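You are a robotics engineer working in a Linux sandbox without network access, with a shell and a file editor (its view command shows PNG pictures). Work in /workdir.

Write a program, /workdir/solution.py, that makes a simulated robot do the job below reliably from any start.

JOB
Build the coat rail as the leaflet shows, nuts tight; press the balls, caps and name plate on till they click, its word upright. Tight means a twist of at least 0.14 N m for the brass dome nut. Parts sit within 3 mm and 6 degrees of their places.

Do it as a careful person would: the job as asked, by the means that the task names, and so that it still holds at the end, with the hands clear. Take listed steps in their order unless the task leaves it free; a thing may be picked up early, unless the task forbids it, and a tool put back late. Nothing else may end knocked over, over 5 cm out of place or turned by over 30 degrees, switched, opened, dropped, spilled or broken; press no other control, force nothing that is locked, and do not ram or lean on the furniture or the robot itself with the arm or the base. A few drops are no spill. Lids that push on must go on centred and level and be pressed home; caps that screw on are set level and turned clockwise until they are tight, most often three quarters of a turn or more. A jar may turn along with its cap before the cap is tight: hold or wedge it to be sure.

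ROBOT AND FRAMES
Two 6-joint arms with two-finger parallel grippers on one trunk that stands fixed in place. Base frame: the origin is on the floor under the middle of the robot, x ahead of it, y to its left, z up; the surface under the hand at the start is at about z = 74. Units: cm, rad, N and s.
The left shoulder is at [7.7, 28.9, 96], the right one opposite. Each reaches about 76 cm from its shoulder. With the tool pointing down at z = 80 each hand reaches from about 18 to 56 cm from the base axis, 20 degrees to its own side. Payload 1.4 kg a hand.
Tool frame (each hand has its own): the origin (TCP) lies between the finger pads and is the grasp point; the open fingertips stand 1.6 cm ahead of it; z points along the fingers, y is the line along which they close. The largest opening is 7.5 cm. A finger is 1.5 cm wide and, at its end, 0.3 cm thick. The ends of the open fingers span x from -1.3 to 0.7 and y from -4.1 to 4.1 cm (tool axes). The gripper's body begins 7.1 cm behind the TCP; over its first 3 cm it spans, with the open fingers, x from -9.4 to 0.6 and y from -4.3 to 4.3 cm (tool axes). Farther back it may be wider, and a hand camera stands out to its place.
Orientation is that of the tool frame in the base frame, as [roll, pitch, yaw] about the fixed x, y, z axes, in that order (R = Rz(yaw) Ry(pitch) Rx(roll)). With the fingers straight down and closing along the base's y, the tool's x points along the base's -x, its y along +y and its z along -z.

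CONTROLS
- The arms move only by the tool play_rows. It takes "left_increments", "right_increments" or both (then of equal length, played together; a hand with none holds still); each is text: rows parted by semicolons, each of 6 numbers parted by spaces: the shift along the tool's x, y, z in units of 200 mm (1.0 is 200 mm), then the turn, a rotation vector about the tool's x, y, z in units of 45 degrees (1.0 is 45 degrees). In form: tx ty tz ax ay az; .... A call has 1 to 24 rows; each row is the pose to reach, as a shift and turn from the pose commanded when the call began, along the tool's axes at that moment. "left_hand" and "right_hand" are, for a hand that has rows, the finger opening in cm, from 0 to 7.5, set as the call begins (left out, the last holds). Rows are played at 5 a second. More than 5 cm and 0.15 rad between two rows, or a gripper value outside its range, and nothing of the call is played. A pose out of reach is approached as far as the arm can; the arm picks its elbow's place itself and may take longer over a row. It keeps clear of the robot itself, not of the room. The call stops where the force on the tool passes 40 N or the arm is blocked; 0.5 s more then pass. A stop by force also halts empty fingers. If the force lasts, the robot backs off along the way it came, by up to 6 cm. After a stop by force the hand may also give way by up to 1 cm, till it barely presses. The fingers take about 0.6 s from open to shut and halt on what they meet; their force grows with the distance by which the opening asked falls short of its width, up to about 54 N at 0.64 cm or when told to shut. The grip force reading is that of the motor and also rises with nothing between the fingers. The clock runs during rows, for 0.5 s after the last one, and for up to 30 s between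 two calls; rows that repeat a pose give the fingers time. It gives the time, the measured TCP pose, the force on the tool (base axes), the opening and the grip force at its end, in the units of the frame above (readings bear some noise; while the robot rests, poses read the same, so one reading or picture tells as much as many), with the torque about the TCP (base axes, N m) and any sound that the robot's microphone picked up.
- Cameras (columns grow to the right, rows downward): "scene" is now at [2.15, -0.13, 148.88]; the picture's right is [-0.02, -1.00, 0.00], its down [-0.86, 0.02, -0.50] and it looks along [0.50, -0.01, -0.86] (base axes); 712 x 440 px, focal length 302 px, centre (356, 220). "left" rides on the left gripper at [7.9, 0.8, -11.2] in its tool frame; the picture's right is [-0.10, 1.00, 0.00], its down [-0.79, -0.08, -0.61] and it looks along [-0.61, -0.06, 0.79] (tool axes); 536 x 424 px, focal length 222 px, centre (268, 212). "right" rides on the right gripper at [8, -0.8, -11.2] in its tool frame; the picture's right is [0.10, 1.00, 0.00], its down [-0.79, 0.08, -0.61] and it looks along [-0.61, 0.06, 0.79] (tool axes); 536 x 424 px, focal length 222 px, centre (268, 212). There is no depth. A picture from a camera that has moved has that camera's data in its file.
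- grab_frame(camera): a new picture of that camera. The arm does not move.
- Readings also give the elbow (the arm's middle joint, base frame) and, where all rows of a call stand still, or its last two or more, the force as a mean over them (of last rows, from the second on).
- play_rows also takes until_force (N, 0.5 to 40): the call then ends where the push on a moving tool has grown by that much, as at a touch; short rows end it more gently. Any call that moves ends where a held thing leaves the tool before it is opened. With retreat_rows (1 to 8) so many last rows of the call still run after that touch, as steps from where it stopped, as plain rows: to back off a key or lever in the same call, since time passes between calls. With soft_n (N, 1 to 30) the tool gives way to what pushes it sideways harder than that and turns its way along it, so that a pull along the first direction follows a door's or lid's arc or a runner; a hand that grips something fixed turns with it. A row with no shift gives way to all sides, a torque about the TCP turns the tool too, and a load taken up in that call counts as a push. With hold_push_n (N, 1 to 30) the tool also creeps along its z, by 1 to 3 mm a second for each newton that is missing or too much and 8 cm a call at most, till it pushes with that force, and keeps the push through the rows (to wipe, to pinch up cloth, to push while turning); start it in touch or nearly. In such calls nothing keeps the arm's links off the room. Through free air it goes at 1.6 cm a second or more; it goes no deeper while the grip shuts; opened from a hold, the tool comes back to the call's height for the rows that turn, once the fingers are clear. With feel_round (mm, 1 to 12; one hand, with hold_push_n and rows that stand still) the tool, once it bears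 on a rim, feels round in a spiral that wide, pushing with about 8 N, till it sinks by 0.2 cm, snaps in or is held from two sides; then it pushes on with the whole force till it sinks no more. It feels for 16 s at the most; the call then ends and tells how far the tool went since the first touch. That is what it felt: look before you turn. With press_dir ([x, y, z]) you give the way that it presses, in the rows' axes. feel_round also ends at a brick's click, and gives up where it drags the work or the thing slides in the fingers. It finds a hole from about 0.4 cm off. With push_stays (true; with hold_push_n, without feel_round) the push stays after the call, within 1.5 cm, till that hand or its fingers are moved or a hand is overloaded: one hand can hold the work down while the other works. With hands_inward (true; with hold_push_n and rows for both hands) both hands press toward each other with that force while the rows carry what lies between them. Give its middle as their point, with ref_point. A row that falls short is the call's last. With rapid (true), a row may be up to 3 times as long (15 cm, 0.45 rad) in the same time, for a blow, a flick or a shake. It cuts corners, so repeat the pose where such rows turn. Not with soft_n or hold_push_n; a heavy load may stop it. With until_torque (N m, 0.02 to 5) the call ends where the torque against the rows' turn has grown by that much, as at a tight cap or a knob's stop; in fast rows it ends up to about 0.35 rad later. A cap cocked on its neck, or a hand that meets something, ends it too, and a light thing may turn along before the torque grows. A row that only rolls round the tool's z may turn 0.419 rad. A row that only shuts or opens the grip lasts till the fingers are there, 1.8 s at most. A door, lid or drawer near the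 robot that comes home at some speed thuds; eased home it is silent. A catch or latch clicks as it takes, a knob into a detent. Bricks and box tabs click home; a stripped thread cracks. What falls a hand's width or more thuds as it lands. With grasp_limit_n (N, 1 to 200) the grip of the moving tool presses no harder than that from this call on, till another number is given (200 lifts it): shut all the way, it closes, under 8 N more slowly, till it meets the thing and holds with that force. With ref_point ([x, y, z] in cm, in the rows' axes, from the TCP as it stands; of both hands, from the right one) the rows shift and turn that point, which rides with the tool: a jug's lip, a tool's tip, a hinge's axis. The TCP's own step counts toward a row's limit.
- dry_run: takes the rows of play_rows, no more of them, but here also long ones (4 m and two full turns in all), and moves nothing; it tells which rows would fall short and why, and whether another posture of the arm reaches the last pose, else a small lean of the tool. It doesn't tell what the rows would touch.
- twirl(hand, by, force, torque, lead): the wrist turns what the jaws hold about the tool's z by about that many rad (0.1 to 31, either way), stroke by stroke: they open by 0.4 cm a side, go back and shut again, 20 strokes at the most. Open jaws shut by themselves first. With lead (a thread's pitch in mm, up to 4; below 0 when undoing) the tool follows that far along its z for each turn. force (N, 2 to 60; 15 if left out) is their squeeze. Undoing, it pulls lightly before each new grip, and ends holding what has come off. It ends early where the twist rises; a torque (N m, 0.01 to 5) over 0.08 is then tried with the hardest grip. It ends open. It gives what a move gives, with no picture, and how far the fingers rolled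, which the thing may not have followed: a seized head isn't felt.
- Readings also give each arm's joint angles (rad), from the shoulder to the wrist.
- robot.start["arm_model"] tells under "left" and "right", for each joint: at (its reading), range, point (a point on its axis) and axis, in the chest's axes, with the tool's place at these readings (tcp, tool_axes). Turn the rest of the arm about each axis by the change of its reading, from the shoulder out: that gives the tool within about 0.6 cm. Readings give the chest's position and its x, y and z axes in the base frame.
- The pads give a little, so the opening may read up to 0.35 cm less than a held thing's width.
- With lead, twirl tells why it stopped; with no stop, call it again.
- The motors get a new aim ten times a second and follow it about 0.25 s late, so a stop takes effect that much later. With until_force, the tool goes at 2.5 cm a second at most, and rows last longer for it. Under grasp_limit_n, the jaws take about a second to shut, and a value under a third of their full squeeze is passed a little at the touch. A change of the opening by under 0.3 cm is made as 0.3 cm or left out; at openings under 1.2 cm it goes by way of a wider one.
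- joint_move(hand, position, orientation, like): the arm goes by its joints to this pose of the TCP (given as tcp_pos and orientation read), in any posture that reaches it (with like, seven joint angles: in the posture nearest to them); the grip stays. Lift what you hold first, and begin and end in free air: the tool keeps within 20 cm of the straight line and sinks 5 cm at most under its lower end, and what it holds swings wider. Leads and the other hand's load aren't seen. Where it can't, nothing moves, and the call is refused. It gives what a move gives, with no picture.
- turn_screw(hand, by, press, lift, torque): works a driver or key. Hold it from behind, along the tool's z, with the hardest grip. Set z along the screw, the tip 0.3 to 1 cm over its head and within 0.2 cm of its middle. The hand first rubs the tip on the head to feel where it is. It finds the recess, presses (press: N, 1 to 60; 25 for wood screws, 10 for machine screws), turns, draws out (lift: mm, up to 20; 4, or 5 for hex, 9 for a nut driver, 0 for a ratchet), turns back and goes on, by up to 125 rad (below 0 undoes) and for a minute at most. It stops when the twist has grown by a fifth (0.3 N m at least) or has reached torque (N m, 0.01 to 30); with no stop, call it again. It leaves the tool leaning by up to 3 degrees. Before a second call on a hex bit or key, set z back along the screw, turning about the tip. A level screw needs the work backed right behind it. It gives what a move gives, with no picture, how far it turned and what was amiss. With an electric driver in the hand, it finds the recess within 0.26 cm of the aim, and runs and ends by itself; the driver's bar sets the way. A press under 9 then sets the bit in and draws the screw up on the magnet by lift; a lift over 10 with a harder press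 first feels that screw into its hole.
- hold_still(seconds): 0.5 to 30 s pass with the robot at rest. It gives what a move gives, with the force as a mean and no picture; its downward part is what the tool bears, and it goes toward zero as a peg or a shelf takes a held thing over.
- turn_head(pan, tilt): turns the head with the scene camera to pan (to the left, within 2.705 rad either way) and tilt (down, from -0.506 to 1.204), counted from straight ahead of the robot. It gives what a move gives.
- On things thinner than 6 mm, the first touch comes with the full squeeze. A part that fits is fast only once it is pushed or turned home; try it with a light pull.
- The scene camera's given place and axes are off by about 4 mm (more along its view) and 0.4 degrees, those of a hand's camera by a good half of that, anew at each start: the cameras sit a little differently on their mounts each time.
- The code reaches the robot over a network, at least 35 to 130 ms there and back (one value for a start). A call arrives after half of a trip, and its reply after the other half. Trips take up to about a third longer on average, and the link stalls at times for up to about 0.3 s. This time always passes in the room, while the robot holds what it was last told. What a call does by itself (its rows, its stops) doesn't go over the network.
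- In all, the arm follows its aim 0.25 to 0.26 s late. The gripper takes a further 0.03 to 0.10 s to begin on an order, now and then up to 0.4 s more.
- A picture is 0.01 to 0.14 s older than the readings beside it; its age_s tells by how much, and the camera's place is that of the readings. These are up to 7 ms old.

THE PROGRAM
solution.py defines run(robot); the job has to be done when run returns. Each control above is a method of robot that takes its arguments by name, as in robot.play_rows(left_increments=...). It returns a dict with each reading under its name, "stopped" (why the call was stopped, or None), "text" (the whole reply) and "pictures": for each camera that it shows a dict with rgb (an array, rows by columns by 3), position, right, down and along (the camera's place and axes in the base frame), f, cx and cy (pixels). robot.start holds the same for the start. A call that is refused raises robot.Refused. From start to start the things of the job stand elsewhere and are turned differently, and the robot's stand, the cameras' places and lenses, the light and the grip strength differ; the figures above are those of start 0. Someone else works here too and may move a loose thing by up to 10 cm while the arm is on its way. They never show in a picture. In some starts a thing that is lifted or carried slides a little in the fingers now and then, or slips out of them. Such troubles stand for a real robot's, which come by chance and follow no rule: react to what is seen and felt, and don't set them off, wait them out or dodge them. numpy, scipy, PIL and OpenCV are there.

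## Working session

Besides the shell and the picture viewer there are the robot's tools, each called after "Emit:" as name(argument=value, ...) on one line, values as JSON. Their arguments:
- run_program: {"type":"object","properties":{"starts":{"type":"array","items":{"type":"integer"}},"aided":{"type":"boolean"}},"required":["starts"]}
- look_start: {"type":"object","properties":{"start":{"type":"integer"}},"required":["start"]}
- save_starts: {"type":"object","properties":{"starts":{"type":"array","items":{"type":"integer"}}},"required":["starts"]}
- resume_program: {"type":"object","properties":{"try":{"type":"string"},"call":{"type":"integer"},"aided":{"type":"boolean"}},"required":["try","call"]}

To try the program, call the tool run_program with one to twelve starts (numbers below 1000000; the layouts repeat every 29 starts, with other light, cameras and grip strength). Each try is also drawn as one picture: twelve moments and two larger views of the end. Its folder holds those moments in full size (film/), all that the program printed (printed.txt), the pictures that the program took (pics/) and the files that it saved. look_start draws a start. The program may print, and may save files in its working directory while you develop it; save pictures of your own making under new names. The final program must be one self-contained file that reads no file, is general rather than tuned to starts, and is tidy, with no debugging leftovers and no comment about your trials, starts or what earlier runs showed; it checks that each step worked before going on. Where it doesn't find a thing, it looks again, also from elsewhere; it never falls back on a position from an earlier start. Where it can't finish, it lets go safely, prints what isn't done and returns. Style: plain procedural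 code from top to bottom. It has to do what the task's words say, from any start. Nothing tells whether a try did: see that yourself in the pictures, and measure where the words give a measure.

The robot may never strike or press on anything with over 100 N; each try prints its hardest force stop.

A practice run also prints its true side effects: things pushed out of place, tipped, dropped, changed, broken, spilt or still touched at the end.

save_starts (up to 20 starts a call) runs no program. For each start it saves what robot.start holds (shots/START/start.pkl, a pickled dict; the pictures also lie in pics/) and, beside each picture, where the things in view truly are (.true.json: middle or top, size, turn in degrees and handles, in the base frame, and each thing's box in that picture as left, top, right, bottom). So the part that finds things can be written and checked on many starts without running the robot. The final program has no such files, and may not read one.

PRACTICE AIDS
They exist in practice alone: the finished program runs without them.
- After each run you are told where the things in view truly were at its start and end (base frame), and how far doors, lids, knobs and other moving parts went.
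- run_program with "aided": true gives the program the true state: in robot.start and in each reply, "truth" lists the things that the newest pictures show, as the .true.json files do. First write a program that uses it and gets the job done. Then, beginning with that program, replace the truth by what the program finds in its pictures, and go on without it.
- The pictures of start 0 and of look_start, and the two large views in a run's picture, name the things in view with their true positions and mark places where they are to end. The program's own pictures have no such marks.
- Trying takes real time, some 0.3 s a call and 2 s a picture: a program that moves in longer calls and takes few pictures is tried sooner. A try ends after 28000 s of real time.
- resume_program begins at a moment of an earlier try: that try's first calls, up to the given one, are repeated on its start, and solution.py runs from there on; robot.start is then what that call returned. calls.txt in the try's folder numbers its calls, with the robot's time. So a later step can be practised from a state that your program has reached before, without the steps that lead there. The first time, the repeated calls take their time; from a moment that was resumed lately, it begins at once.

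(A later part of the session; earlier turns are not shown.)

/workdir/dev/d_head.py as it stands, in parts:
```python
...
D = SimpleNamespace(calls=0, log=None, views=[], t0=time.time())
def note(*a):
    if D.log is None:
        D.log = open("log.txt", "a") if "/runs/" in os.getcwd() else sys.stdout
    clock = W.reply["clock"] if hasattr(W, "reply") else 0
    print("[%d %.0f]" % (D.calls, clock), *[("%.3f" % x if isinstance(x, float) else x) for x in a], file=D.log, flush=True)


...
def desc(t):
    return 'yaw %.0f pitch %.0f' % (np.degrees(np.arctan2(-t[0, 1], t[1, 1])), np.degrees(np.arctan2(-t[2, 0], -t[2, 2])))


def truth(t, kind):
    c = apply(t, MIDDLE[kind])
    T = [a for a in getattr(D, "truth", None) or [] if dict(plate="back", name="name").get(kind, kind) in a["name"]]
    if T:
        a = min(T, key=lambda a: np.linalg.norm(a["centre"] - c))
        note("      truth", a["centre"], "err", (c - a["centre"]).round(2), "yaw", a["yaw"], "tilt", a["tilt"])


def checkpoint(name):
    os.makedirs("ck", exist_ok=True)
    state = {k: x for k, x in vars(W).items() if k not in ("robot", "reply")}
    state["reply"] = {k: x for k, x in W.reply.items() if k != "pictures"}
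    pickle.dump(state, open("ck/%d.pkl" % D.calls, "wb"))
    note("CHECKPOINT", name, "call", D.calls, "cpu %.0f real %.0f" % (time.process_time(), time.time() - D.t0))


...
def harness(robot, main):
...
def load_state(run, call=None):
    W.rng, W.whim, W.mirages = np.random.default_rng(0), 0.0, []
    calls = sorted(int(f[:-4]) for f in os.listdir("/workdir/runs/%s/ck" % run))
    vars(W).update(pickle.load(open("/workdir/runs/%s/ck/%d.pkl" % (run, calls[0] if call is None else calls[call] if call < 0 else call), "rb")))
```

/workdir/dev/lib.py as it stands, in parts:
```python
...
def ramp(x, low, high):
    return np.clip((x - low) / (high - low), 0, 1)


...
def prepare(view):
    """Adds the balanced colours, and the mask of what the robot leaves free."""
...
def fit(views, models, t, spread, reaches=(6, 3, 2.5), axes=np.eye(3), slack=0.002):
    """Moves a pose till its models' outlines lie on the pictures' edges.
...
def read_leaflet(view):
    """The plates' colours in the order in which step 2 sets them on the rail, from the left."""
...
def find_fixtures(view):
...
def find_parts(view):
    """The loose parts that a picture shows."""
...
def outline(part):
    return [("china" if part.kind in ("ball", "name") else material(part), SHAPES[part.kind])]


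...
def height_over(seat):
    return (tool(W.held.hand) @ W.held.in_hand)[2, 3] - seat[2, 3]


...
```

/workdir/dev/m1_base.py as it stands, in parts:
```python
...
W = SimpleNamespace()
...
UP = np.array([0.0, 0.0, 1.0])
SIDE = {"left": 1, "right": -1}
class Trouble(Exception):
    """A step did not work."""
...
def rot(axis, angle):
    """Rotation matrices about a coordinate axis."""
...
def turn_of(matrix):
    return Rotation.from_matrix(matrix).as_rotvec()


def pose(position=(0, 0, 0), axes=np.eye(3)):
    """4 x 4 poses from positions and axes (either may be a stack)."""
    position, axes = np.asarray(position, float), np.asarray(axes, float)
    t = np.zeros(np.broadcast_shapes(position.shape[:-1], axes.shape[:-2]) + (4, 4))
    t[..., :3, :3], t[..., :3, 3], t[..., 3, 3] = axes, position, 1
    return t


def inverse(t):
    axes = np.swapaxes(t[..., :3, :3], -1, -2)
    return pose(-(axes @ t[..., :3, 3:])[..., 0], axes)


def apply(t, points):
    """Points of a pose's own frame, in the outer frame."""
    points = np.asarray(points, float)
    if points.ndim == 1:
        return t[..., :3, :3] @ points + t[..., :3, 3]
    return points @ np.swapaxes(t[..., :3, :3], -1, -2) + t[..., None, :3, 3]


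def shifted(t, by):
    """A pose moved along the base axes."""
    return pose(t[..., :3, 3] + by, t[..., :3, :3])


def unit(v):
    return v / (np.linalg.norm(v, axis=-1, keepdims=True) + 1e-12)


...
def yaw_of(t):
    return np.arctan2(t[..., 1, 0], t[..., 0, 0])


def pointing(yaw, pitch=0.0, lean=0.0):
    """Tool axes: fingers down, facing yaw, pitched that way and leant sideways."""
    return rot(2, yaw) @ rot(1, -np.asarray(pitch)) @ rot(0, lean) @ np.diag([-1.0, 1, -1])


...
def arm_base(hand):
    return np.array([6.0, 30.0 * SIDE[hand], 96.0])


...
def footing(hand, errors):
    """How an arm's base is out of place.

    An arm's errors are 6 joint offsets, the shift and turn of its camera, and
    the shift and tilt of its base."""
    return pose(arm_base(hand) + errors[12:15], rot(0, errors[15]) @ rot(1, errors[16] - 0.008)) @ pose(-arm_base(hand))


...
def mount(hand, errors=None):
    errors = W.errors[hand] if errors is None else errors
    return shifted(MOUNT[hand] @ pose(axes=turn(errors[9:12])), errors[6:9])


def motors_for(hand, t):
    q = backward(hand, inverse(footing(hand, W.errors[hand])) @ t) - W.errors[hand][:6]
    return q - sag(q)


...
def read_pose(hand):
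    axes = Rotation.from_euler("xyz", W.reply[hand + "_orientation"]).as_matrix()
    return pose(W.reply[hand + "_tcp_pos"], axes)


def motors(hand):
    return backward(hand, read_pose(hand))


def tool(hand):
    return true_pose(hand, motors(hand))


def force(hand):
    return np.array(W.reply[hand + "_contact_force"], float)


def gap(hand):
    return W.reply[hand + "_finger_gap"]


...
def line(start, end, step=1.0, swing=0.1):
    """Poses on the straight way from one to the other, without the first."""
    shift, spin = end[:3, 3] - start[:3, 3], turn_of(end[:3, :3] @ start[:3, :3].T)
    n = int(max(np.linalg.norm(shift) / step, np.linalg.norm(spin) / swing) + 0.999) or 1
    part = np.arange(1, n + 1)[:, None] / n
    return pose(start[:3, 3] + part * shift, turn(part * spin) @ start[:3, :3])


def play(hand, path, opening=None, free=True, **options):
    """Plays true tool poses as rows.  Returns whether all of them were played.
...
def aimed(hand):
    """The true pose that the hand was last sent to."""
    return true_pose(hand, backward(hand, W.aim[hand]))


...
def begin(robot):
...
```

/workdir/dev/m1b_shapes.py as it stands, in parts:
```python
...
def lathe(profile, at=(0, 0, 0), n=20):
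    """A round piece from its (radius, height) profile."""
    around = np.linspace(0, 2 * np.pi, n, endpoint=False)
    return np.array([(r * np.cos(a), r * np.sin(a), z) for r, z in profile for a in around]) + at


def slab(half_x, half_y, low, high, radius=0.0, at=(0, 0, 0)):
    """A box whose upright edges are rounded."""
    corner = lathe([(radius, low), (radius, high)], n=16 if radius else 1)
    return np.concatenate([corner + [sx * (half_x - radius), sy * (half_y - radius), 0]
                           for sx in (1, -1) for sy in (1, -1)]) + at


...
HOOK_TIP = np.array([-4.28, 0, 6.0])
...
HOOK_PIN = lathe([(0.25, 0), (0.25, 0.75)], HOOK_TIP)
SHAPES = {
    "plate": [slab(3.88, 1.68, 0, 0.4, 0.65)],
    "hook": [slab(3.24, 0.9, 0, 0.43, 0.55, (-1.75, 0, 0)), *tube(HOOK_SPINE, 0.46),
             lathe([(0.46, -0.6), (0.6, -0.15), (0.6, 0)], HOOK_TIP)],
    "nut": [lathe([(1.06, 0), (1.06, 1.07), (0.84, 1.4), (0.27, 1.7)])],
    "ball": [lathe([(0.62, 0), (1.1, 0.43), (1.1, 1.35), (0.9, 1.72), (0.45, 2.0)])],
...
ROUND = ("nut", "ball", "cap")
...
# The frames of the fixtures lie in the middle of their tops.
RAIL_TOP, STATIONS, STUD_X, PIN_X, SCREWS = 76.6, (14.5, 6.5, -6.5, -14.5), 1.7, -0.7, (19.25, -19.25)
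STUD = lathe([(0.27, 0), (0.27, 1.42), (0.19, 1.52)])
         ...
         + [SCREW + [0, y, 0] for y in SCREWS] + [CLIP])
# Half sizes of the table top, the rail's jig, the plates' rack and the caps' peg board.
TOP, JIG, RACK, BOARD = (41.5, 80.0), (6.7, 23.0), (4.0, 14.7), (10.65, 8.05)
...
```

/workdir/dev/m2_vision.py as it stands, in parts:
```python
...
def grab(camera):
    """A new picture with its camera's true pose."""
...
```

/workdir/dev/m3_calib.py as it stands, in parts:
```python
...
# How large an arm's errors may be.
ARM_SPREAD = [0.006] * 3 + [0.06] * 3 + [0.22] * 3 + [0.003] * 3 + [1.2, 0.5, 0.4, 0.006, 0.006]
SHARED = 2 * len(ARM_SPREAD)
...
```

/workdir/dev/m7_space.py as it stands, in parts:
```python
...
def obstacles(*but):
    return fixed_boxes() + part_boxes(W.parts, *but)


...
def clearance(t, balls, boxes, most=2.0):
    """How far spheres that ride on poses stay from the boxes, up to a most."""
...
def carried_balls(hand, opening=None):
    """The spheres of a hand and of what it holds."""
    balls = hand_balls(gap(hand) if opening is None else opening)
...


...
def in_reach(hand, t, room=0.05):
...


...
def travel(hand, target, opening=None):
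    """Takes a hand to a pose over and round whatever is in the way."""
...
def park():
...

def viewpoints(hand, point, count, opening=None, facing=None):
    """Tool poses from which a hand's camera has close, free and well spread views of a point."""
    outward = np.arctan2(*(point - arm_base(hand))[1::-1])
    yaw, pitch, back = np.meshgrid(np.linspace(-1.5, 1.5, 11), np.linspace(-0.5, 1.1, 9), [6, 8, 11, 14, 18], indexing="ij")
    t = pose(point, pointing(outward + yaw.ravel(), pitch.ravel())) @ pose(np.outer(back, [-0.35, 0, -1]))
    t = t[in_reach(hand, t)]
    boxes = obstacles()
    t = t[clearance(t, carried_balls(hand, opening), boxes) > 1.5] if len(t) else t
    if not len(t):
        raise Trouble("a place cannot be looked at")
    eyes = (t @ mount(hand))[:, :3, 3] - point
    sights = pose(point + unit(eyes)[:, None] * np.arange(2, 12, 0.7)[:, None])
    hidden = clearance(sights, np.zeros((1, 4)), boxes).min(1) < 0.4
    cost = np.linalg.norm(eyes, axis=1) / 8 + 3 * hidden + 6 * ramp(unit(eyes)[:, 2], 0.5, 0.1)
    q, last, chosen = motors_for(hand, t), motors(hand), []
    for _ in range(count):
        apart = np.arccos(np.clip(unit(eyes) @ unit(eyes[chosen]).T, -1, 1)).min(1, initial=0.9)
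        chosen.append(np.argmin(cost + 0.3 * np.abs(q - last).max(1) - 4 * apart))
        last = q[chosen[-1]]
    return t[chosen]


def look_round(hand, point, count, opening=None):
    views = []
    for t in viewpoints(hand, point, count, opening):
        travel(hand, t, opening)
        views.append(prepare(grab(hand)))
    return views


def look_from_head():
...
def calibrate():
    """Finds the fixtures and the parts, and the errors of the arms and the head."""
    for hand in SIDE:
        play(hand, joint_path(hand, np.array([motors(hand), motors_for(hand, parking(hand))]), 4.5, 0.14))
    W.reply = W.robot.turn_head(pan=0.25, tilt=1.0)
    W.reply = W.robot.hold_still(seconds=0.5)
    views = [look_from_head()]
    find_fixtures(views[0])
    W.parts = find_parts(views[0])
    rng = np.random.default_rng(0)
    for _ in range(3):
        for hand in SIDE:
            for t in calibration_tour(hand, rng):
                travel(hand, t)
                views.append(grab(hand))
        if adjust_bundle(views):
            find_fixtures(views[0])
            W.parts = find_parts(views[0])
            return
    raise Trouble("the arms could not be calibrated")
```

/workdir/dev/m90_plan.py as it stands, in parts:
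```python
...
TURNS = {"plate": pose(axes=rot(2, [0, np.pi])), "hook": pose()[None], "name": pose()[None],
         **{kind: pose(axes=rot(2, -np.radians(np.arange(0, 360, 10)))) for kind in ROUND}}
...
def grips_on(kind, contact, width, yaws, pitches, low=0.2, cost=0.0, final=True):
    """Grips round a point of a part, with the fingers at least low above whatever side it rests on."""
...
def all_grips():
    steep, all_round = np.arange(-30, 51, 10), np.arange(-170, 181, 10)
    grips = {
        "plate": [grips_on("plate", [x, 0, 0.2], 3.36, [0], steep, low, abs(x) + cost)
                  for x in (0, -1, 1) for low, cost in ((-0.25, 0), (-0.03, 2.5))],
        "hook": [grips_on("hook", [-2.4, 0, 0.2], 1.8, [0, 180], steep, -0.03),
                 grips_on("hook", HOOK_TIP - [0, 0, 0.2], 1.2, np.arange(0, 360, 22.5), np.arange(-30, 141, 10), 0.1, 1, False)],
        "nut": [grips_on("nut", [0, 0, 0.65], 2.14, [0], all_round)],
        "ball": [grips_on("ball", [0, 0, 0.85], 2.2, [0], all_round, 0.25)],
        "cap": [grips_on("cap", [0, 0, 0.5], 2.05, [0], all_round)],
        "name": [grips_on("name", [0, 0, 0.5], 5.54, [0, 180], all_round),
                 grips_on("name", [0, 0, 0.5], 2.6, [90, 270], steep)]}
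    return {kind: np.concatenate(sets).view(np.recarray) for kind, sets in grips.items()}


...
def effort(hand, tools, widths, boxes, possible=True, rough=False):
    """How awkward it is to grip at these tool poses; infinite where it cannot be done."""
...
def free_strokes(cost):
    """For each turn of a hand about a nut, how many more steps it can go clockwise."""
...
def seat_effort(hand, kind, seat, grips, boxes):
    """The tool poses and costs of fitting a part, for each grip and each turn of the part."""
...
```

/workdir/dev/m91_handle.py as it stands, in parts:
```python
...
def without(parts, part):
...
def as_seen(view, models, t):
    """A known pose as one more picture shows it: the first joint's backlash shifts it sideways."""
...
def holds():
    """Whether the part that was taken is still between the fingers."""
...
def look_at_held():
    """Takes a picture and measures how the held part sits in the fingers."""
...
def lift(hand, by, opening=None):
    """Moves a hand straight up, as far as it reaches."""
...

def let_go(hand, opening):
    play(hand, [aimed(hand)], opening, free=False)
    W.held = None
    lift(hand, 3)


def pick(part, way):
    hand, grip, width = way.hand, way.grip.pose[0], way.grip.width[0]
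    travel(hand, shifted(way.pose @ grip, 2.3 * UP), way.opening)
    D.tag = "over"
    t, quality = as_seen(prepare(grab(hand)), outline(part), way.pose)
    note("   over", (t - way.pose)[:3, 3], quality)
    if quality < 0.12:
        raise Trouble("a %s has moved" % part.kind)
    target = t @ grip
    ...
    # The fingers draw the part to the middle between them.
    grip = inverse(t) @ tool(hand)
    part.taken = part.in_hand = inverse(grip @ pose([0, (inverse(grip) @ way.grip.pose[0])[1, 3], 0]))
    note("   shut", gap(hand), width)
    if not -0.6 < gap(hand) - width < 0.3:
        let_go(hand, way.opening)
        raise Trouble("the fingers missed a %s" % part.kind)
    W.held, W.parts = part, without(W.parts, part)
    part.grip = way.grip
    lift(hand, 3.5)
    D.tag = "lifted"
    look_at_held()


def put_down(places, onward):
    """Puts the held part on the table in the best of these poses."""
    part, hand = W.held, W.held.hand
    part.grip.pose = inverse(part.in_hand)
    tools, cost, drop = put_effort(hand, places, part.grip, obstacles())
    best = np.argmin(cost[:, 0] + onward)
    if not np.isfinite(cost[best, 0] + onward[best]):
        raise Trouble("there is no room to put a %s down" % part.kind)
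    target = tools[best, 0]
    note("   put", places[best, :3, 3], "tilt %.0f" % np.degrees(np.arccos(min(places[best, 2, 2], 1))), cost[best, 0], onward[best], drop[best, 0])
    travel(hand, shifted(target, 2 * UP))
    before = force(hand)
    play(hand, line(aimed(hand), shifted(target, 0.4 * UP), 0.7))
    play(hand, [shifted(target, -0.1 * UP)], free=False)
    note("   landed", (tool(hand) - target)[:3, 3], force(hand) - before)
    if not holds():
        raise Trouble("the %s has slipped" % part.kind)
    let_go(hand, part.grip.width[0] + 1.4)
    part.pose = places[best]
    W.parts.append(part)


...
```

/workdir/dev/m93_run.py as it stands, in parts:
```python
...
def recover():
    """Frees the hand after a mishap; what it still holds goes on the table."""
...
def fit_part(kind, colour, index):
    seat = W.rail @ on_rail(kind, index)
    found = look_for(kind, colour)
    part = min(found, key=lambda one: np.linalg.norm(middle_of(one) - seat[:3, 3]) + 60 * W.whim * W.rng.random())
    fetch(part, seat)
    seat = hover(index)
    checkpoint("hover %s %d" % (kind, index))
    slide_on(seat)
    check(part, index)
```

```bash
cd /workdir; cat runs/020_start0/log.txt | cut -c1-170 | grep -v tighten | head -70; ls runs/020_start0
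```

```text
[247 332] [([55.8, 24.5, 78.3], 23.0, 0)]
[251 334] [([55.8, 24.5, 78.3], 23.0, 0)]
[255 337] [([55.8, 24.5, 78.3], 23.0, 0)]
[259 340] [([55.8, 24.5, 78.3], 23.0, 0)]
[268 355] cap [ 56.371 -35.92   75.556] [0. 0. 0.] [0.487 0.523]
[270 356] cap [ 56.275 -36.04   75.548] [ 0.     0.    -0.001] [0.504]
[271 358] settled tool [ 55.955 -36.052  77.479] aim [ 55.941 -36.029  77.458] F [ 0.3 -0.2  0.7] T [-0.01  0.05 -0.01] gap 4.020 grip 0.000
[272 359] shut tool [ 55.976 -36.001  77.488] aim [ 55.934 -36.028  77.455] F [-0.4 -0.1  3.1] T [-0.03 -0.01 -0.01] gap 1.910 grip 53.700
[274 360] held [ 0.38  -0.001  1.926] [0.381 0.002 1.949] [ 0.     0.001 -0.   ] [0.48]
[278 365] goal [53.083 -9.002 78.248]
[279 366] z 1.00 tool [53.142 -9.056 79.307] aim [53.077 -9.004 79.246] F [-0.4 -0.4  0. ] T [0.01 0.   0.02] gap 1.910 grip 53.600
[280 366] z 0.70 tool [53.148 -9.027 79.017] aim [53.077 -9.004 78.946] F [-1.1 -0.5  1.6] T [0.   0.   0.03] gap 1.910 grip 54.300
[281 367] z 0.40 tool [53.148 -8.997 78.934] aim [53.077 -9.004 78.646] F [-0.7 -0.2  5.8] T [-0.06  0.04  0.02] gap 1.910 grip 54.100
[282 368] z 0.10 tool [53.116 -8.998 78.857] aim [53.077 -9.004 78.346] F [-0.7 -0.8 10.8] T [0.07 0.04 0.02] gap 1.910 grip 54.400
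[283 369] z -0.20 tool [53.113 -8.948 78.825] aim [53.077 -9.004 78.046] F [-1.7 -1.  12.7] T [0.05 0.02 0.  ] gap 1.910 grip 54.100
[284 369] z -0.50 tool [53.189 -8.939 78.719] aim [53.077 -9.004 77.746] F [-2.1 -0.4 11.7] T [0.06 0.04 0.  ] gap 1.910 grip 54.300
[285 370] z -0.80 tool [53.345 -8.792 78.562] aim [53.077 -9.004 77.446] F [-2.6 -0.7 16.9] T [ 0.06 -0.03  0.01] gap 1.950 grip 54.300
[286 371] z -1.10 tool [53.344 -8.802 78.471] aim [53.077 -9.004 77.145] F [-5.  -3.2 19.7] T [ 0.07 -0.15  0.  ] gap 1.950 grip 54.000
[287 372] z -1.40 tool [53.343 -8.792 78.401] aim [53.077 -9.004 76.845] F [-7.2 -2.5 22.6] T [ 0.11 -0.19  0.  ] gap 1.950 grip 54.000
[288 373] z -1.70 tool [53.332 -8.783 78.353] aim [53.077 -9.004 76.545] F [-5.8 -2.  26.3] T [ 0.09 -0.12 -0.02] gap 1.910 grip 54.000
[289 374] z -2.00 tool [53.298 -8.774 78.261] aim [53.077 -9.004 76.245] F [-6.6 -2.8 28.7] T [ 0.11 -0.12  0.05] gap 1.910 grip 53.800
[290 374] z -2.30 tool [53.266 -8.835 78.031] aim [53.077 -9.004 75.945] F [-7.5 -2.4 29.1] T [ 0.11 -0.13 -0.02] gap 1.910 grip 54.000
[291 375] z -2.60 tool [53.245 -8.878 77.779] aim [53.077 -9.004 75.645] F [-8.4 -3.1 30.8] T [ 0.09 -0.15 -0.01] gap 1.910 grip 53.500
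[292 376] z -2.90 tool [53.235 -8.97  77.668] aim [53.077 -9.004 75.345] F [-9.3 -3.2 32.4] T [ 0.17 -0.21  0.01] gap 1.910 grip 54.100
[297 379] [([54.8, -8.9, 77.5], -62.0, 19), ([63.2, -25.3, 76.3], -92.0, 0)]
[301 383] name [39.122 -4.766 74.025] [-0.    0.    1.52] [0.14  0.353]
[303 384] name [39.199 -4.929 74.018] [-0.     0.     1.512] [0.265]
[307 388] settled tool [39.084 -5.192 75.828] aim [39.128 -5.162 75.876] F [ 0.8  1.1 -1.1] T [ 0.   -0.01 -0.02] gap 7.250 grip 0.100
[308 389] shut tool [39.164 -5.102 75.947] aim [39.121 -5.167 75.874] F [ 0.1 -0.1  0.8] T [-0.01 -0.02 -0.01] gap 5.580 grip 54.400
[310 391] held [ 0.204 -0.019  1.926] [ 0.029 -0.019  1.957] [-0.001  0.001  0.011] [0.104]
[319 403] name [ 39.092 -11.938  73.955] [-0.     0.001  0.031] [0.309 0.333]
[321 404] name [ 39.072 -12.083  73.923] [-0.     0.002  0.022] [0.24]
[324 407] settled tool [ 38.376 -12.079  75.722] aim [ 38.382 -12.083  75.72 ] F [-0.1 -0.4 -0.2] T [ 0.    0.03 -0.06] gap 7.250 grip 0.100
[325 409] shut tool [ 38.414 -12.037  75.811] aim [ 38.377 -12.086  75.716] F [-1.  -0.3 -0.9] T [-0.01 -0.03  0.  ] gap 5.500 grip 54.200
[327 410] held [ 0.805 -0.049  1.829] [ 0.634 -0.001  1.969] [ 0.002  0.003 -0.012] [0.27]
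[336 420] goal [52.439 10.374 78.178]
[337 420] z 1.00 tool [52.46  10.373 79.191] aim [52.436 10.37  79.174] F [-0.9 -0.5 -0.3] T [ 0.02 -0.01  0.  ] gap 5.500 grip 53.800
[338 421] z 0.70 tool [52.486 10.287 78.885] aim [52.436 10.37  78.874] F [ 2.1  2.4 -0.7] T [-0.05 -0.01  0.  ] gap 5.500 grip 53.500
[339 422] z 0.40 tool [52.485 10.327 78.589] aim [52.436 10.37  78.574] F [-1.5 -0.5  0.4] T [-0.01 -0.05  0.03] gap 5.500 grip 54.200
[340 423] z 0.10 tool [52.629 10.442 78.566] aim [52.436 10.37  78.274] F [-0.1  1.5  2.5] T [-0.01  0.02 -0.01] gap 5.500 grip 54.300
[341 424] z -0.20 tool [52.745 10.448 78.528] aim [52.436 10.37  77.974] F [-0.6  0.2  4.7] T [-0.05  0.04 -0.02] gap 5.500 grip 53.800
[342 424] z -0.50 tool [52.884 10.466 78.437] aim [52.436 10.37  77.674] F [-2.1 -0.1  6.7] T [-0.16  0.05 -0.05] gap 5.500 grip 53.800
[343 425] z -0.80 tool [52.928 10.472 78.421] aim [52.436 10.37  77.374] F [-2.2  0.2  7.5] T [-0.15  0.08 -0.03] gap 5.500 grip 54.300
[344 426] z -1.10 tool [52.955 10.5   78.321] aim [52.436 10.37  77.074] F [-4.9 -2.8  9. ] T [-0.15  0.06 -0.1 ] gap 5.500 grip 53.600
[345 427] z -1.40 tool [52.999 10.517 78.263] aim [52.436 10.37  76.773] F [-5.9 -1.6 13.1] T [-0.07  0.15 -0.02] gap 5.500 grip 53.700
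[346 428] z -1.70 tool [53.009 10.527 78.222] aim [52.436 10.37  76.473] F [-7.  -2.3 16.4] T [0.27 0.18 0.17] gap 5.500 grip 53.800
[347 428] z -2.00 tool [52.966 10.505 78.145] aim [52.436 10.37  76.173] F [-8.2 -4.5 19.3] T [0.34 0.18 0.21] gap 5.500 grip 53.800
[348 429] z -2.30 tool [52.953 10.515 78.092] aim [52.435 10.37  75.873] F [-11.8  -5.5  20.3] T [0.36 0.21 0.17] gap 5.500 grip 53.700
[349 430] z -2.60 tool [52.973 10.515 78.05 ] aim [52.435 10.37  75.573] F [-12.5  -6.   22.5] T [0.39 0.2  0.23] gap 5.500 grip 54.000
[350 431] z -2.90 tool [53.615 10.835 77.916] aim [52.435 10.37  75.273] F [-7.2 -1.7 18.5] T [-0.38  0.19 -0.17] gap 5.500 grip 54.100
[355 434] []
[359 440] ball [ 40.752 -37.298  74.001] [-0. -0. -0.] [0.506 0.45 ]
[361 441] ball [ 40.681 -37.368  74.001] [-0. -0. -0.] [0.222]
[365 445] settled tool [ 40.459 -37.273  75.999] aim [ 40.422 -37.291  76.017] F [-1.2 -0.2  0.3] T [0.03 0.   0.02] gap 4.020 grip 0.100
[366 446] shut tool [ 40.469 -37.346  76.028] aim [ 40.415 -37.289  76.014] F [-0.5 -0.3  0.4] T [0.01 0.02 0.01] gap 2.070 grip 53.700
[368 447] held [0.392 0.018 2.   ] [ 0.479 -0.022  1.979] [ 0.  0. -0.] [0.201]
[379 465] hook [45.037 45.477 73.808] [-0.016 -0.002 -3.048] [0.593 0.539 0.627]
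[383 471] ball [ 37.999 -10.068  74.012] [-0. -0. -0.] [0.52  0.609]
[385 473] ball [ 37.953 -10.121  74.016] [-0. -0. -0.] [0.472]
[389 476] settled tool [37.819 -9.935 75.988] aim [37.792 -9.909 76.018] F [-0.6  0.2 -0.4] T [0.   0.01 0.  ] gap 4.060 grip 0.100
[390 478] shut tool [37.789 -9.885 76.009] aim [37.788 -9.904 76.015] F [-0.3  1.1 -0.6] T [-0.04 -0.01  0.02] gap 2.110 grip 54.300
[392 479] held [ 0.317 -0.014  1.988] [0.338 0.03  1.981] [-0.    -0.     0.001] [0.303]
[398 487] goal [49.117 45.783 81.755]
[399 488] z 1.00 tool [49.24  45.751 82.729] aim [49.111 45.781 82.753] F [ 2.8  0.4 -0.7] T [-0.03  0.01  0.01] gap 2.110 grip 54.000
[400 489] z 0.70 tool [49.225 45.787 82.356] aim [49.111 45.781 82.453] F [ 0.1 -0.4  0.4] T [ 0.03  0.01 -0.02] gap 2.110 grip 54.000
[401 490] z 0.40 tool [49.172 45.766 82.086] aim [49.111 45.781 82.153] F [0.9 0.6 1. ] T [-0.02  0.04 -0.02] gap 2.110 grip 53.800
[402 490] z 0.10 tool [49.159 45.794 81.838] aim [49.11  45.781 81.853] F [ 0.1 -1.2  0.5] T [ 0.03  0.06 -0.01] gap 2.110 grip 54.000
[403 491] z -0.20 tool [49.167 45.784 81.717] aim [49.11  45.781 81.553] F [ 0.6 -0.3  4.8] T [0.01 0.01 0.01] gap 2.110 grip 54.000
[404 492] z -0.50 tool [49.156 45.803 81.627] aim [49.11  45.781 81.253] F [-0.9 -1.1  9.6] T [0.04 0.08 0.  ] gap 2.110 grip 53.800
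[405 493] z -0.80 tool [49.314 45.813 81.526] aim [49.11  45.781 80.953] F [-1.2 -0.6 15.6] T [-0.04  0.07 -0.01] gap 2.110 grip 53.400
calls.txt
film
film.png
log.txt
pics
printed.txt
solution.py
views.pkl
```

```bash
cd /workdir/dev; export OMP_NUM_THREADS=1 OPENBLAS_NUM_THREADS=1; cat > t19.py <<'E'
from dv import *
for s in range(10):
    load_state('023_start%d'%s)
    for h in SIDE: e=W.errors[h]; print(s,h[0],e[:6].round(3),e[12:15].round(2),e[15:].round(3), 'rail',W.rail[:2,3].round(1))
E
python t19.py
```

```text
0 l [ 0.002 -0.003  0.003  0.03  -0.011  0.01 ] [ 1.05  0.   -0.27] [ 0.001 -0.008] rail [54.3  9.9]
0 r [-0.001 -0.006 -0.001 -0.065 -0.015 -0.04 ] [-1.18  0.1   0.14] [-0.005 -0.002] rail [54.3  9.9]
1 l [ 0.002 -0.003  0.015  0.021  0.018  0.011] [ 0.89 -0.03 -0.02] [ 0.001 -0.007] rail [53.8 19.5]
1 r [ 0.002  0.001 -0.008 -0.018  0.02   0.05 ] [-0.9  -0.15 -0.06] [-0.    -0.002] rail [53.8 19.5]
2 l [-0.001 -0.006 -0.008  0.002 -0.007 -0.034] [-0.23  0.12 -0.3 ] [-0.003  0.001] rail [43.7 30. ]
2 r [-0.005 -0.002 -0.002  0.022 -0.03   0.023] [ 0.38 -0.29 -0.22] [-0.006 -0.008] rail [43.7 30. ]
3 l [ 0.001 -0.012  0.006 -0.147  0.006 -0.067] [-2.66  0.37  0.08] [ 0.    -0.005] rail [49.6 24.7]
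3 r [-0.005 -0.005  0.001 -0.016 -0.009 -0.015] [ 0.41 -0.07 -0.29] [0.003 0.002] rail [49.6 24.7]
4 l [-0.008 -0.002 -0.003  0.04  -0.029  0.015] [0.87 0.09 0.05] [-0.001  0.004] rail [53.9 25. ]
4 r [ 0.001  0.004  0.004  0.024 -0.004  0.017] [ 0.8   0.02 -0.  ] [-0.    -0.007] rail [53.9 25. ]
5 l [ 0.006 -0.004  0.003  0.059  0.029  0.017] [ 1.95  0.09 -0.37] [ 0.    -0.003] rail [44.4 14.5]
5 r [-0.002  0.005 -0.012 -0.099 -0.003 -0.022] [-2.24 -0.25  0.3 ] [-0.008 -0.005] rail [44.4 14.5]
6 l [ 0.007 -0.006  0.002  0.015  0.015 -0.033] [ 0.1   0.34 -0.04] [-0.003  0.003] rail [48.5 30.1]
6 r [-0.01  -0.    -0.003  0.03  -0.032 -0.022] [ 0.19  0.04 -0.27] [-0.004 -0.006] rail [48.5 30.1]
7 l [ 0.003 -0.002 -0.     0.014  0.012  0.026] [ 0.51  0.07 -0.23] [-0.    -0.002] rail [44.  24.8]
7 r [-0.     0.001  0.001  0.059  0.004  0.019] [ 1.48  0.07 -0.19] [ 0.003 -0.002] rail [44.  24.8]
8 l [-0.001 -0.007 -0.003 -0.015 -0.026 -0.014] [-0.85 -0.18 -0.03] [-0.002  0.002] rail [48.4 30. ]
8 r [ 0.002  0.005 -0.     0.019  0.002 -0.023] [ 0.16  0.13 -0.03] [-0.001 -0.006] rail [48.4 30. ]
9 l [ 0.002 -0.003  0.003 -0.001 -0.004  0.035] [ 0.54 -0.24  0.01] [ 0.001 -0.002] rail [64.5  9.8]
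9 r [-0.004 -0.003  0.001  0.012 -0.009 -0.071] [ 1.06  0.18 -0.3 ] [ 0.004 -0.001] rail [64.5  9.8]
```

```bash
cd /workdir/dev; python - <<'E'
import re
def sub(f,a,b):
    s=open(f).read(); assert s.count(a)==1,(f,a,s.count(a)); open(f,'w').write(s.replace(a,b))
sub('m1_base.py','''    the shift and tilt of its base."""
    return pose(arm_base(hand) + errors[12:15], rot(0, errors[15]) @ rot(1, errors[16] - 0.008)) @ pose(-arm_base(hand))''',
'''    the shift and tilt of its base.  The readings make up for most of the shift
    that the wrist's pitch offset gives the tool."""
    shift = errors[12:15] + [22 * errors[3], 0, -0.1]
    return pose(arm_base(hand) + shift, rot(0, errors[15]) @ rot(1, errors[16] - 0.01)) @ pose(-arm_base(hand))''')
sub('m3_calib.py','[1.2, 0.5, 0.4, 0.006, 0.006]','[0.45, 0.25, 0.25, 0.005, 0.005]')
sub('m1b_shapes.py','"plate": [slab(3.88, 1.68, 0, 0.4, 0.65)]','"plate": [slab(3.88, 1.69, 0, 0.4, 0.7)]')
s=open('m1b_shapes.py').read()
a=s.index('RAIL_TOP, STATIONS'); b=s.index('# Half sizes of the table top')
s=s[:a]+'''RAIL_TOP, STATIONS, SCREWS = 76.6, (14.5, 6.5, -6.5, -14.5), (19.22, -19.22)
STUD_X, PIN_X, SCREW_X = 1.71, -0.69, -0.09
STUD = lathe([(0.29, 0), (0.29, 1.38), (0.21, 1.48)])
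PIN = lathe([(0.21, 0), (0.21, 0.88), (0.13, 0.98)])
SCREW = lathe([(0.52, 0), (0.52, 0.41)])
CLIP = slab(0.55, 1.94, 0, 0.3)
STEEL = ([STUD + [STUD_X, y, 0] for y in STATIONS] + [PIN + [PIN_X, y, 0] for y in STATIONS]
         + [SCREW + [SCREW_X, y, 0] for y in SCREWS] + [CLIP + [SCREW_X, 0, 0]])
'''+s[b:]
open('m1b_shapes.py','w').write(s)

s=open('m7_space.py').read()
a=s.index('def viewpoints'); b=s.index('def look_round')
s=s[:a]+'''def aimed_at(hand, point, rolls, near, far):
    """Random tool poses with these rolls, whose camera has a point in its free field at such a distance."""
    n, outward = len(rolls), np.arctan2(*(point - arm_base(hand))[1::-1])
    axes = pointing(outward, W.rng.uniform(-0.5, 1.1, n), W.rng.uniform(-0.5, 0.5, n)) @ rot(2, rolls)
    camera = pose(axes=axes) @ mount(hand)
    ray = unit(camera[:, :3, :3] @ W.rng.uniform([-0.5, -0.62, 1], [0.5, -0.42, 1], (n, 3))[..., None] @ [1])
    t = pose(point - ray * W.rng.uniform(near, far, (n, 1)) - camera[:, :3, 3], axes)
    return t[in_reach(hand, t, 0.08) & (np.abs(motors_for(hand, t)[:, 4]) < 0.45) & (ray[:, 2] < -0.3)]


def viewpoints(hand, point, count, opening=None):
    """Tool poses from which a hand's camera has close, free and well spread views of a point."""
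    t = aimed_at(hand, point, W.rng.uniform(-1.7, 1.7, 2000), 14, 28)[:500]
    boxes = obstacles()
    t = t[clearance(t, carried_balls(hand, opening), boxes) > 1.5] if len(t) else t
    if not len(t):
        raise Trouble("a place cannot be looked at")
    eyes = (t @ mount(hand))[:, :3, 3] - point
    sights = pose(point + unit(eyes)[:, None] * np.arange(2, 12, 0.7)[:, None])
    hidden = clearance(sights, np.zeros((1, 4)), boxes).min(1) < 0.4
    cost = np.linalg.norm(eyes, axis=1) / 7 + 3 * hidden + 3 * ramp(unit(eyes)[:, 2], 0.55, 0.2)
    q, last, chosen = motors_for(hand, t), motors(hand), []
    for _ in range(count):
        apart = np.arccos(np.clip(unit(eyes) @ unit(eyes[chosen]).T, -1, 1)).min(1, initial=0.9)
        chosen.append(np.argmin(cost + 0.3 * np.abs(q - last).max(1) - 4 * apart))
        last = q[chosen[-1]]
    return t[chosen]


'''+s[b:]
s=s.replace('''            find_fixtures(views[0])
            W.parts = find_parts(views[0])
            return
''','''            find_fixtures(views[0])
            W.parts = find_parts(views[0])
            near = [prepare(view) for view in views[1::2]]
            t, quality = fit(near, landmarks(0, 30), W.rail, [0.5, 0.5, 0.15, 1e-3, 1e-3, 0.02], (10, 6, 4, 2.5), slack=5e-4)
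            note("rail", (inverse(W.rail) @ t)[:3, 3], yaw_of(t) - yaw_of(W.rail), quality)
            W.rail = t
            return
''')
open('m7_space.py','w').write(s)

sub('m90_plan.py','grips_on("hook", [-2.4, 0, 0.2]','grips_on("hook", [-1.9, 0, 0.2]')
s=open('m91_handle.py').read()
a=s.index('def let_go'); b=s.index('def pick')
s=s[:a]+'''def let_go(hand, opening):
    """Opens the fingers and lifts them off the part, which stays where it is."""
    part, W.held = W.held, None
    if part:
        part.pose = tool(hand) @ part.in_hand
        W.parts.append(part)
    play(hand, [tool(hand)], free=False)
    play(hand, [aimed(hand)], opening, free=False)
    lift(hand, 3)


'''+s[b:]
s=s.replace('''    play(hand, [shifted(target, -0.1 * UP)], free=False)
    note("   landed", (tool(hand) - target)[:3, 3], force(hand) - before)
''','''    lower(target @ part.in_hand, -0.4, 4)
    note("   landed", (tool(hand) - target)[:3, 3], force(hand) - before)
''').replace('''    part.pose = places[best]
    W.parts.append(part)
''','''    part.pose = places[best]
''').replace('''def put_down(places, onward):''','''def height_over(place):
    return (tool(W.held.hand) @ W.held.in_hand)[2, 3] - place[2, 3]


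def lower(place, least, push):
    """Lowers the held part step by step till it meets this force, or is sent to that height over a place."""
    hand = W.held.hand
    start, free = aimed(hand), [force(hand)[2]]
    for down in np.arange(0.2, height_over(place) - least + 0.1, 0.2):
        play(hand, [shifted(start, -down * UP)], free=False)
        note("   lower", down, (tool(hand) @ W.held.in_hand - place)[:3, 3], force(hand))
        if force(hand)[2] > min(np.median(free), 1) + push:
            break
        free.append(force(hand)[2])
    return height_over(place)


def put_down(places, onward):''').replace('''    part.grip = way.grip
''','''    part.grip, part.sightings = way.grip, []
''')
open('m91_handle.py','w').write(s)
E
cat > m92_seat.py <<'E'


# ---------------------------------------------------------------- the seats

# Where on its station each kind of part sits (x, z), and how far it goes down over its stud, pin or clip.
SEATS = {"plate": (0.5, 0, 1.5), "hook": (STUD_X, 0.4, 1.1), "nut": (STUD_X, 0.83, 0.67),
         "ball": (0, 0, 0.75), "cap": (SCREW_X, 0, 0.5), "name": (SCREW_X, 0, 0.4)}


def fitted(kind, index):
    return next((part for part in W.fitted if (part.kind, part.index) == (kind, index)), None)


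def on_rail(kind, index):
    """A seat's pose in the rail's frame."""
    if kind == "ball":
        return fitted("hook", index).on_rail @ pose(HOOK_TIP)
    return pose([SEATS[kind][0], {"cap": SCREWS, "name": [0]}.get(kind, STATIONS)[index], SEATS[kind][1]])


def landmarks(y, span):
    """The bare steel and the nuts and caps near a place along the rail."""
    steel = []
    for piece in STEEL:
        at, level = piece.mean(0), 0
        for part in W.fitted:
            if part.kind != "ball" and abs(part.on_rail[1, 3] - at[1]) < 1:
                level = max(level, {"plate": 0.4, "hook": 0.83}.get(part.kind, 9))
        if abs(at[1] - y) < span and piece[:, 2].max() > level + 0.2:
            steel.append(np.c_[piece[:, :2], np.maximum(piece[:, 2], level), piece[:, 2] > level])
    parts = [(part.kind, [apply(on_rail(part.kind, part.index), SHAPES[part.kind][0])]) for part in W.fitted
             if part.kind in ("nut", "cap") and abs(part.on_rail[1, 3] - y) < span]
    return parts + ([("steel", steel)] if steel else [])


def look_at_rail(hand, local, opening=None):
    """Pictures of a place on the rail, freed of the first joint's backlash, and the rail's pose in them."""
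    views = []
    for t in viewpoints(hand, apply(W.rail @ local, 0.7 * UP), 3, opening):
        travel(hand, t, opening)
        views.append(look_at_held() if W.held else prepare(grab(hand)))
    t, quality = fit(views, landmarks(local[1, 3], 13), W.rail, [0.25, 0.25, 0.15, 0.002, 0.002, 0.003], (7, 4, 3, 2.5))
    note("   rail", (inverse(W.rail) @ t)[:3, 3], yaw_of(t) - yaw_of(W.rail), quality, np.array([v.swivel for v in views]) * 1e3)
    if np.median(quality) < 0.1:
        raise Trouble("the rail cannot be made out")
    for view in views:
        view.pose = pose(arm_base(hand), rot(2, view.swivel)) @ shifted(view.pose, -arm_base(hand))
    return views, t


def find_seat(index):
    """Measures the held part's seat.  Returns what marks it, the pose of that, and the seat's pose on it."""
    part, hand, kind = W.held, W.held.hand, W.held.kind
    local = on_rail(kind, index)
    D.tag = "side"
    views, frame = look_at_rail(hand, local)
    models = landmarks(local[1, 3], 13)
    if kind == "ball":
        models = [("hook", SHAPES["hook"][1:])]
        frame = fit(views, models, frame @ fitted("hook", index).on_rail, [0.1, 0.1, 0.1, 0.01, 0.01, 0.03], (4, 2.5), slack=5e-4)[0]
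        tip = [("hook", [np.c_[SHAPES["hook"][-1], SHAPES["hook"][-1][:, 2] > 5.5]]), ("hook", [np.c_[HOOK_PIN, HOOK_PIN[:, 2] > 6.1]])]
        tip, quality = fit(views, tip, frame, [0.06, 0.06, 0.06, 1e-4, 1e-4, 1e-4], (3, 2.5), slack=5e-4)
        note("   tip", apply(inverse(W.rail), apply(frame, HOOK_TIP)), (tip - frame)[:3, 3], quality)
        local = inverse(frame) @ pose(apply(tip, HOOK_TIP))
    part.grip.pose = inverse(part.in_hand)
    cost = seat_effort(hand, kind, frame @ local, part.grip, obstacles())[1][0]
    if not np.isfinite(cost.min()):
        raise Trouble("the %s is not held fit for its seat" % kind)
    return models, frame, local @ TURNS[kind][cost.argmin()]


def hover(models, frame, local):
    """Brings the held part down to just over its seat by sight.  Returns the seat as the hand sees it."""
    part, hand, kind = W.held, W.held.hand, W.held.kind
    points = {"plate": [[-1.2, 0, 0], [1.2, 0, 0]], "hook": [[-2.4, 0, 0], [0, 0, 0]]}.get(kind, [[0, 0, 0]])
    seat, least = frame @ local, SEATS[kind][2] + 0.3
    travel(hand, shifted(seat, (least + 1.6) * UP) @ inverse(part.in_hand))
    D.tag = "hover"
    for tries, rise in enumerate([1, 0.6, 0.3, 0] + [0.8, 0.5, 0.25, 0] * 2):
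        play(hand, [shifted(seat, (least + rise) * UP) @ inverse(part.in_hand)])
        seen, quality = as_seen(look_at_held(), models, frame)
        seat = seen @ local
        miss = apply(tool(hand) @ part.in_hand, points) - apply(seat, points)
        note("   hover", miss.ravel(), (seen - frame)[:3, 3], quality, desc(tool(hand)))
        if rise == 0 and np.linalg.norm(miss[:, :2], axis=1).max() < 0.07 + 0.007 * tries:
            break
    return seat


def feel_in(push, width=4):
    """Feels round with the held part till it sinks, then pushes it on.  Returns whether it clicked."""
    hand = W.held.hand
    play(hand, [aimed(hand)] * 3, free=False, hold_push_n=push, feel_round=width, press_dir=list(-W.aim[hand][2, :3]))
    W.aim[hand] = read_pose(hand)
    return "click" in W.reply["text"]


def status(what, seat):
    hand = W.held.hand
    note("   " + what, (tool(hand) @ W.held.in_hand - seat)[:3, 3], "F", force(hand), "T", np.array(W.reply[hand + "_torque"]), "gap", gap(hand))


def slide_on(seat):
    """Lowers a plate or a hook over its stud and pin.  Returns whether it went all the way."""
    if lower(seat, -0.25, 6) > 0.3:
        feel_in(8)
        status("felt", seat)
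    return height_over(seat) < 0.3


def is_fast():
    """Whether the held part resists a light pull."""
    hand = W.held.hand
    start = tool(hand)
    play(hand, [start], free=False)
    play(hand, line(start, shifted(start, 0.7 * UP), 0.25), free=False)
    note("   pull", (tool(hand) - start)[:3, 3], force(hand))
    fast = tool(hand)[2, 3] < start[2, 3] + 0.35
    if fast:
        play(hand, [start], free=False)
    return fast


def press_on(seat):
    """Presses a ball, a cap or the name plate home.  Returns whether it clicked."""
    lower(seat, -0.3, 4)
    D.tag = "touch"; look_at_held()
    clicked = feel_in(30)
    status("felt", seat)
    D.tag = "pressed"; look_at_held()
    return is_fast() or clicked


def about(t, centre, angles):
    """A pose turned clockwise about an upright axis."""
    return pose(centre, rot(2, -np.asarray(angles))) @ shifted(t, -centre)


def screw_on(seat):
    """Starts a nut on its stud and turns it down, stroke by stroke.  Returns whether it got tight."""
    part, hand = W.held, W.held.hand
    cost = effort(hand, seat @ TURNS["nut"] @ inverse(part.in_hand), part.grip.width, obstacles())
    span = max(free_strokes(cost)[0], 4) * np.radians(10)
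    lower(seat, -0.1, 5)
    start, centre = tool(hand), (tool(hand) @ part.in_hand)[:3, 3]
    angles = np.linspace(0, span, int(span / 0.13) + 2)
    play(hand, about(aimed(hand), centre, angles[1:]), free=False)
    status("started %.2f" % span, seat)
    if not is_fast():
        return False
    angles, turned, stops = np.linspace(0, span, int(span / 0.26) + 2), span, 0
    while turned < 75:
        stroke = about(shifted(start, -min(turned / 63, 0.55) * UP), centre, angles)
        play(hand, np.r_[[aimed(hand)], stroke[::-1][angles[::-1] < part_turned(start, hand) - 0.05], stroke[:1]], 3.2, free=False, rapid=True)
        if stops:
            play(hand, stroke[:1], 0, free=False)
            free = play(hand, about(stroke[0], centre, np.arange(0.06, min(span, 0.9), 0.06)), free=False, until_torque=0.2)
        else:
            free = play(hand, np.r_[stroke[[0, 0]], stroke], 0, free=False, rapid=True, until_torque=0.14)
        status("stroke %.1f %.2f %s" % (turned, part_turned(start, hand), free), seat)
        turned += part_turned(start, hand)
        if not holds():
            raise Trouble("a nut has come off")
        stops = 0 if free else stops + 1
        if stops >= 3:
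            return True
    raise Trouble("a nut does not get tight")


def part_turned(start, hand):
    """How far a hand is turned clockwise from a pose."""
    return (0.5 - turn_of(tool(hand)[:3, :3] @ start[:3, :3].T)[2]) % (2 * np.pi) - 0.5


def check(part, index):
    """Looks whether a part sits in its place, and counts it as fitted."""
    local = on_rail(part.kind, index)
    D.tag = "check"
    views, frame = look_at_rail(part.hand, local, 4.0)
    spin = 1e-4 if part.kind in ROUND else 0.05
    t, quality = fit(views, outline(part), frame @ local, [0.3, 0.3, 0.3, 0.03, 0.03, spin], (7, 4, 2.5), slack=5e-4)
    off = inverse(frame @ local) @ t
    note("check", part.kind, index, off[:3, 3], turn_of(off[:3, :3]), quality); truth(t, part.kind)
    if np.median(quality) < 0.12 or np.abs(off[:3, 3]).max() > 0.3 or np.abs(turn_of(off[:3, :3])).max() > 0.09:
        raise Trouble("the %s does not sit in its place" % part.kind)
    part.index, part.pose, part.on_rail = index, W.rail @ local @ off, local @ off
    W.parts = without(W.parts, part)
    W.fitted.append(part)
E
python - <<'E'
s=open('m93_run.py').read()
a=s.index('    seat = hover(index)')
s=s[:a]+'''    marks = find_seat(index)
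    for _ in range(3):
        seat = hover(*marks)
        checkpoint("hover %s %d" % (kind, index))
        if {"plate": slide_on, "hook": slide_on, "nut": screw_on}.get(kind, press_on)(seat):
            break
        lift(part.hand, 2.5)
    else:
        raise Trouble("the %s does not go on" % kind)
    let_go(part.hand, part.grip.width[0] + 1.2)
    check(part, index)
'''
open('m93_run.py','w').write(s)
E
cat > y5.py <<'E'

def main(robot):
    start = int(os.getcwd().split("start")[-1])
    begin(robot)
    calibrate()
    checkpoint("calibrated")
    colours = read_leaflet(look_from_head())
    note(colours)
    a = [("plate", 0), ("hook", 0), ("nut", 0), ("ball", 0)]
    b = [("cap", 0), ("name", 0), ("cap", 1)]
    for kind, index in (a + b[:1] if start in (1, 2, 4) else b + a[:2]):
        for attempt in range(2):
            W.whim = 0.4 * attempt
            try:
                fit_part(kind, colours[index] if kind == "plate" else None, index)
                break
            except Trouble as e:
                note("TROUBLE", e)
                recover()
        checkpoint("done %s %d" % (kind, index))
    park()

def run(robot):
    harness(robot, main)
E
./build.sh y5.py; export OMP_NUM_THREADS=1 OPENBLAS_NUM_THREADS=1; cat > t20.py <<'E'
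from dv import *
load_state('023_start1'); W.errors={h:np.zeros(17) for h in SIDE}
for p in ([53,30,77],[40,50,75],[70,50,77],[25,20,75]):
    t0=time.time(); T=viewpoints('left',np.array(p,float),3,4.0); e=(T@mount('left'))[:,:3,3]-p
    print(np.linalg.norm(e,axis=1).round(1),unit(e).round(2).tolist(),motors_for('left',T)[:,4].round(2),'%.2f'%(time.time()-t0))
E
python t20.py
```

```text
[14.  14.7 16.8] [[-0.46, -0.37, 0.8], [-0.36, 0.53, 0.77], [0.08, 0.09, 0.99]] [-0.01  0.21 -0.2 ] 0.03
[14.4 15.3 14.1] [[-0.16, 0.1, 0.98], [-0.3, -0.71, 0.64], [-0.79, -0.08, 0.61]] [ 0.29 -0.44  0.16] 0.03
[14.4 14.7 18. ] [[-0.78, -0.28, 0.56], [-0.3, -0.52, 0.8], [-0.54, 0.38, 0.75]] [ 0.13 -0.16  0.27] 0.02
[14.9 15.4 18.2] [[-0.23, 0.16, 0.96], [0.63, 0.04, 0.78], [0.05, -0.62, 0.78]] [-0.08  0.23 -0.25] 0.03
```

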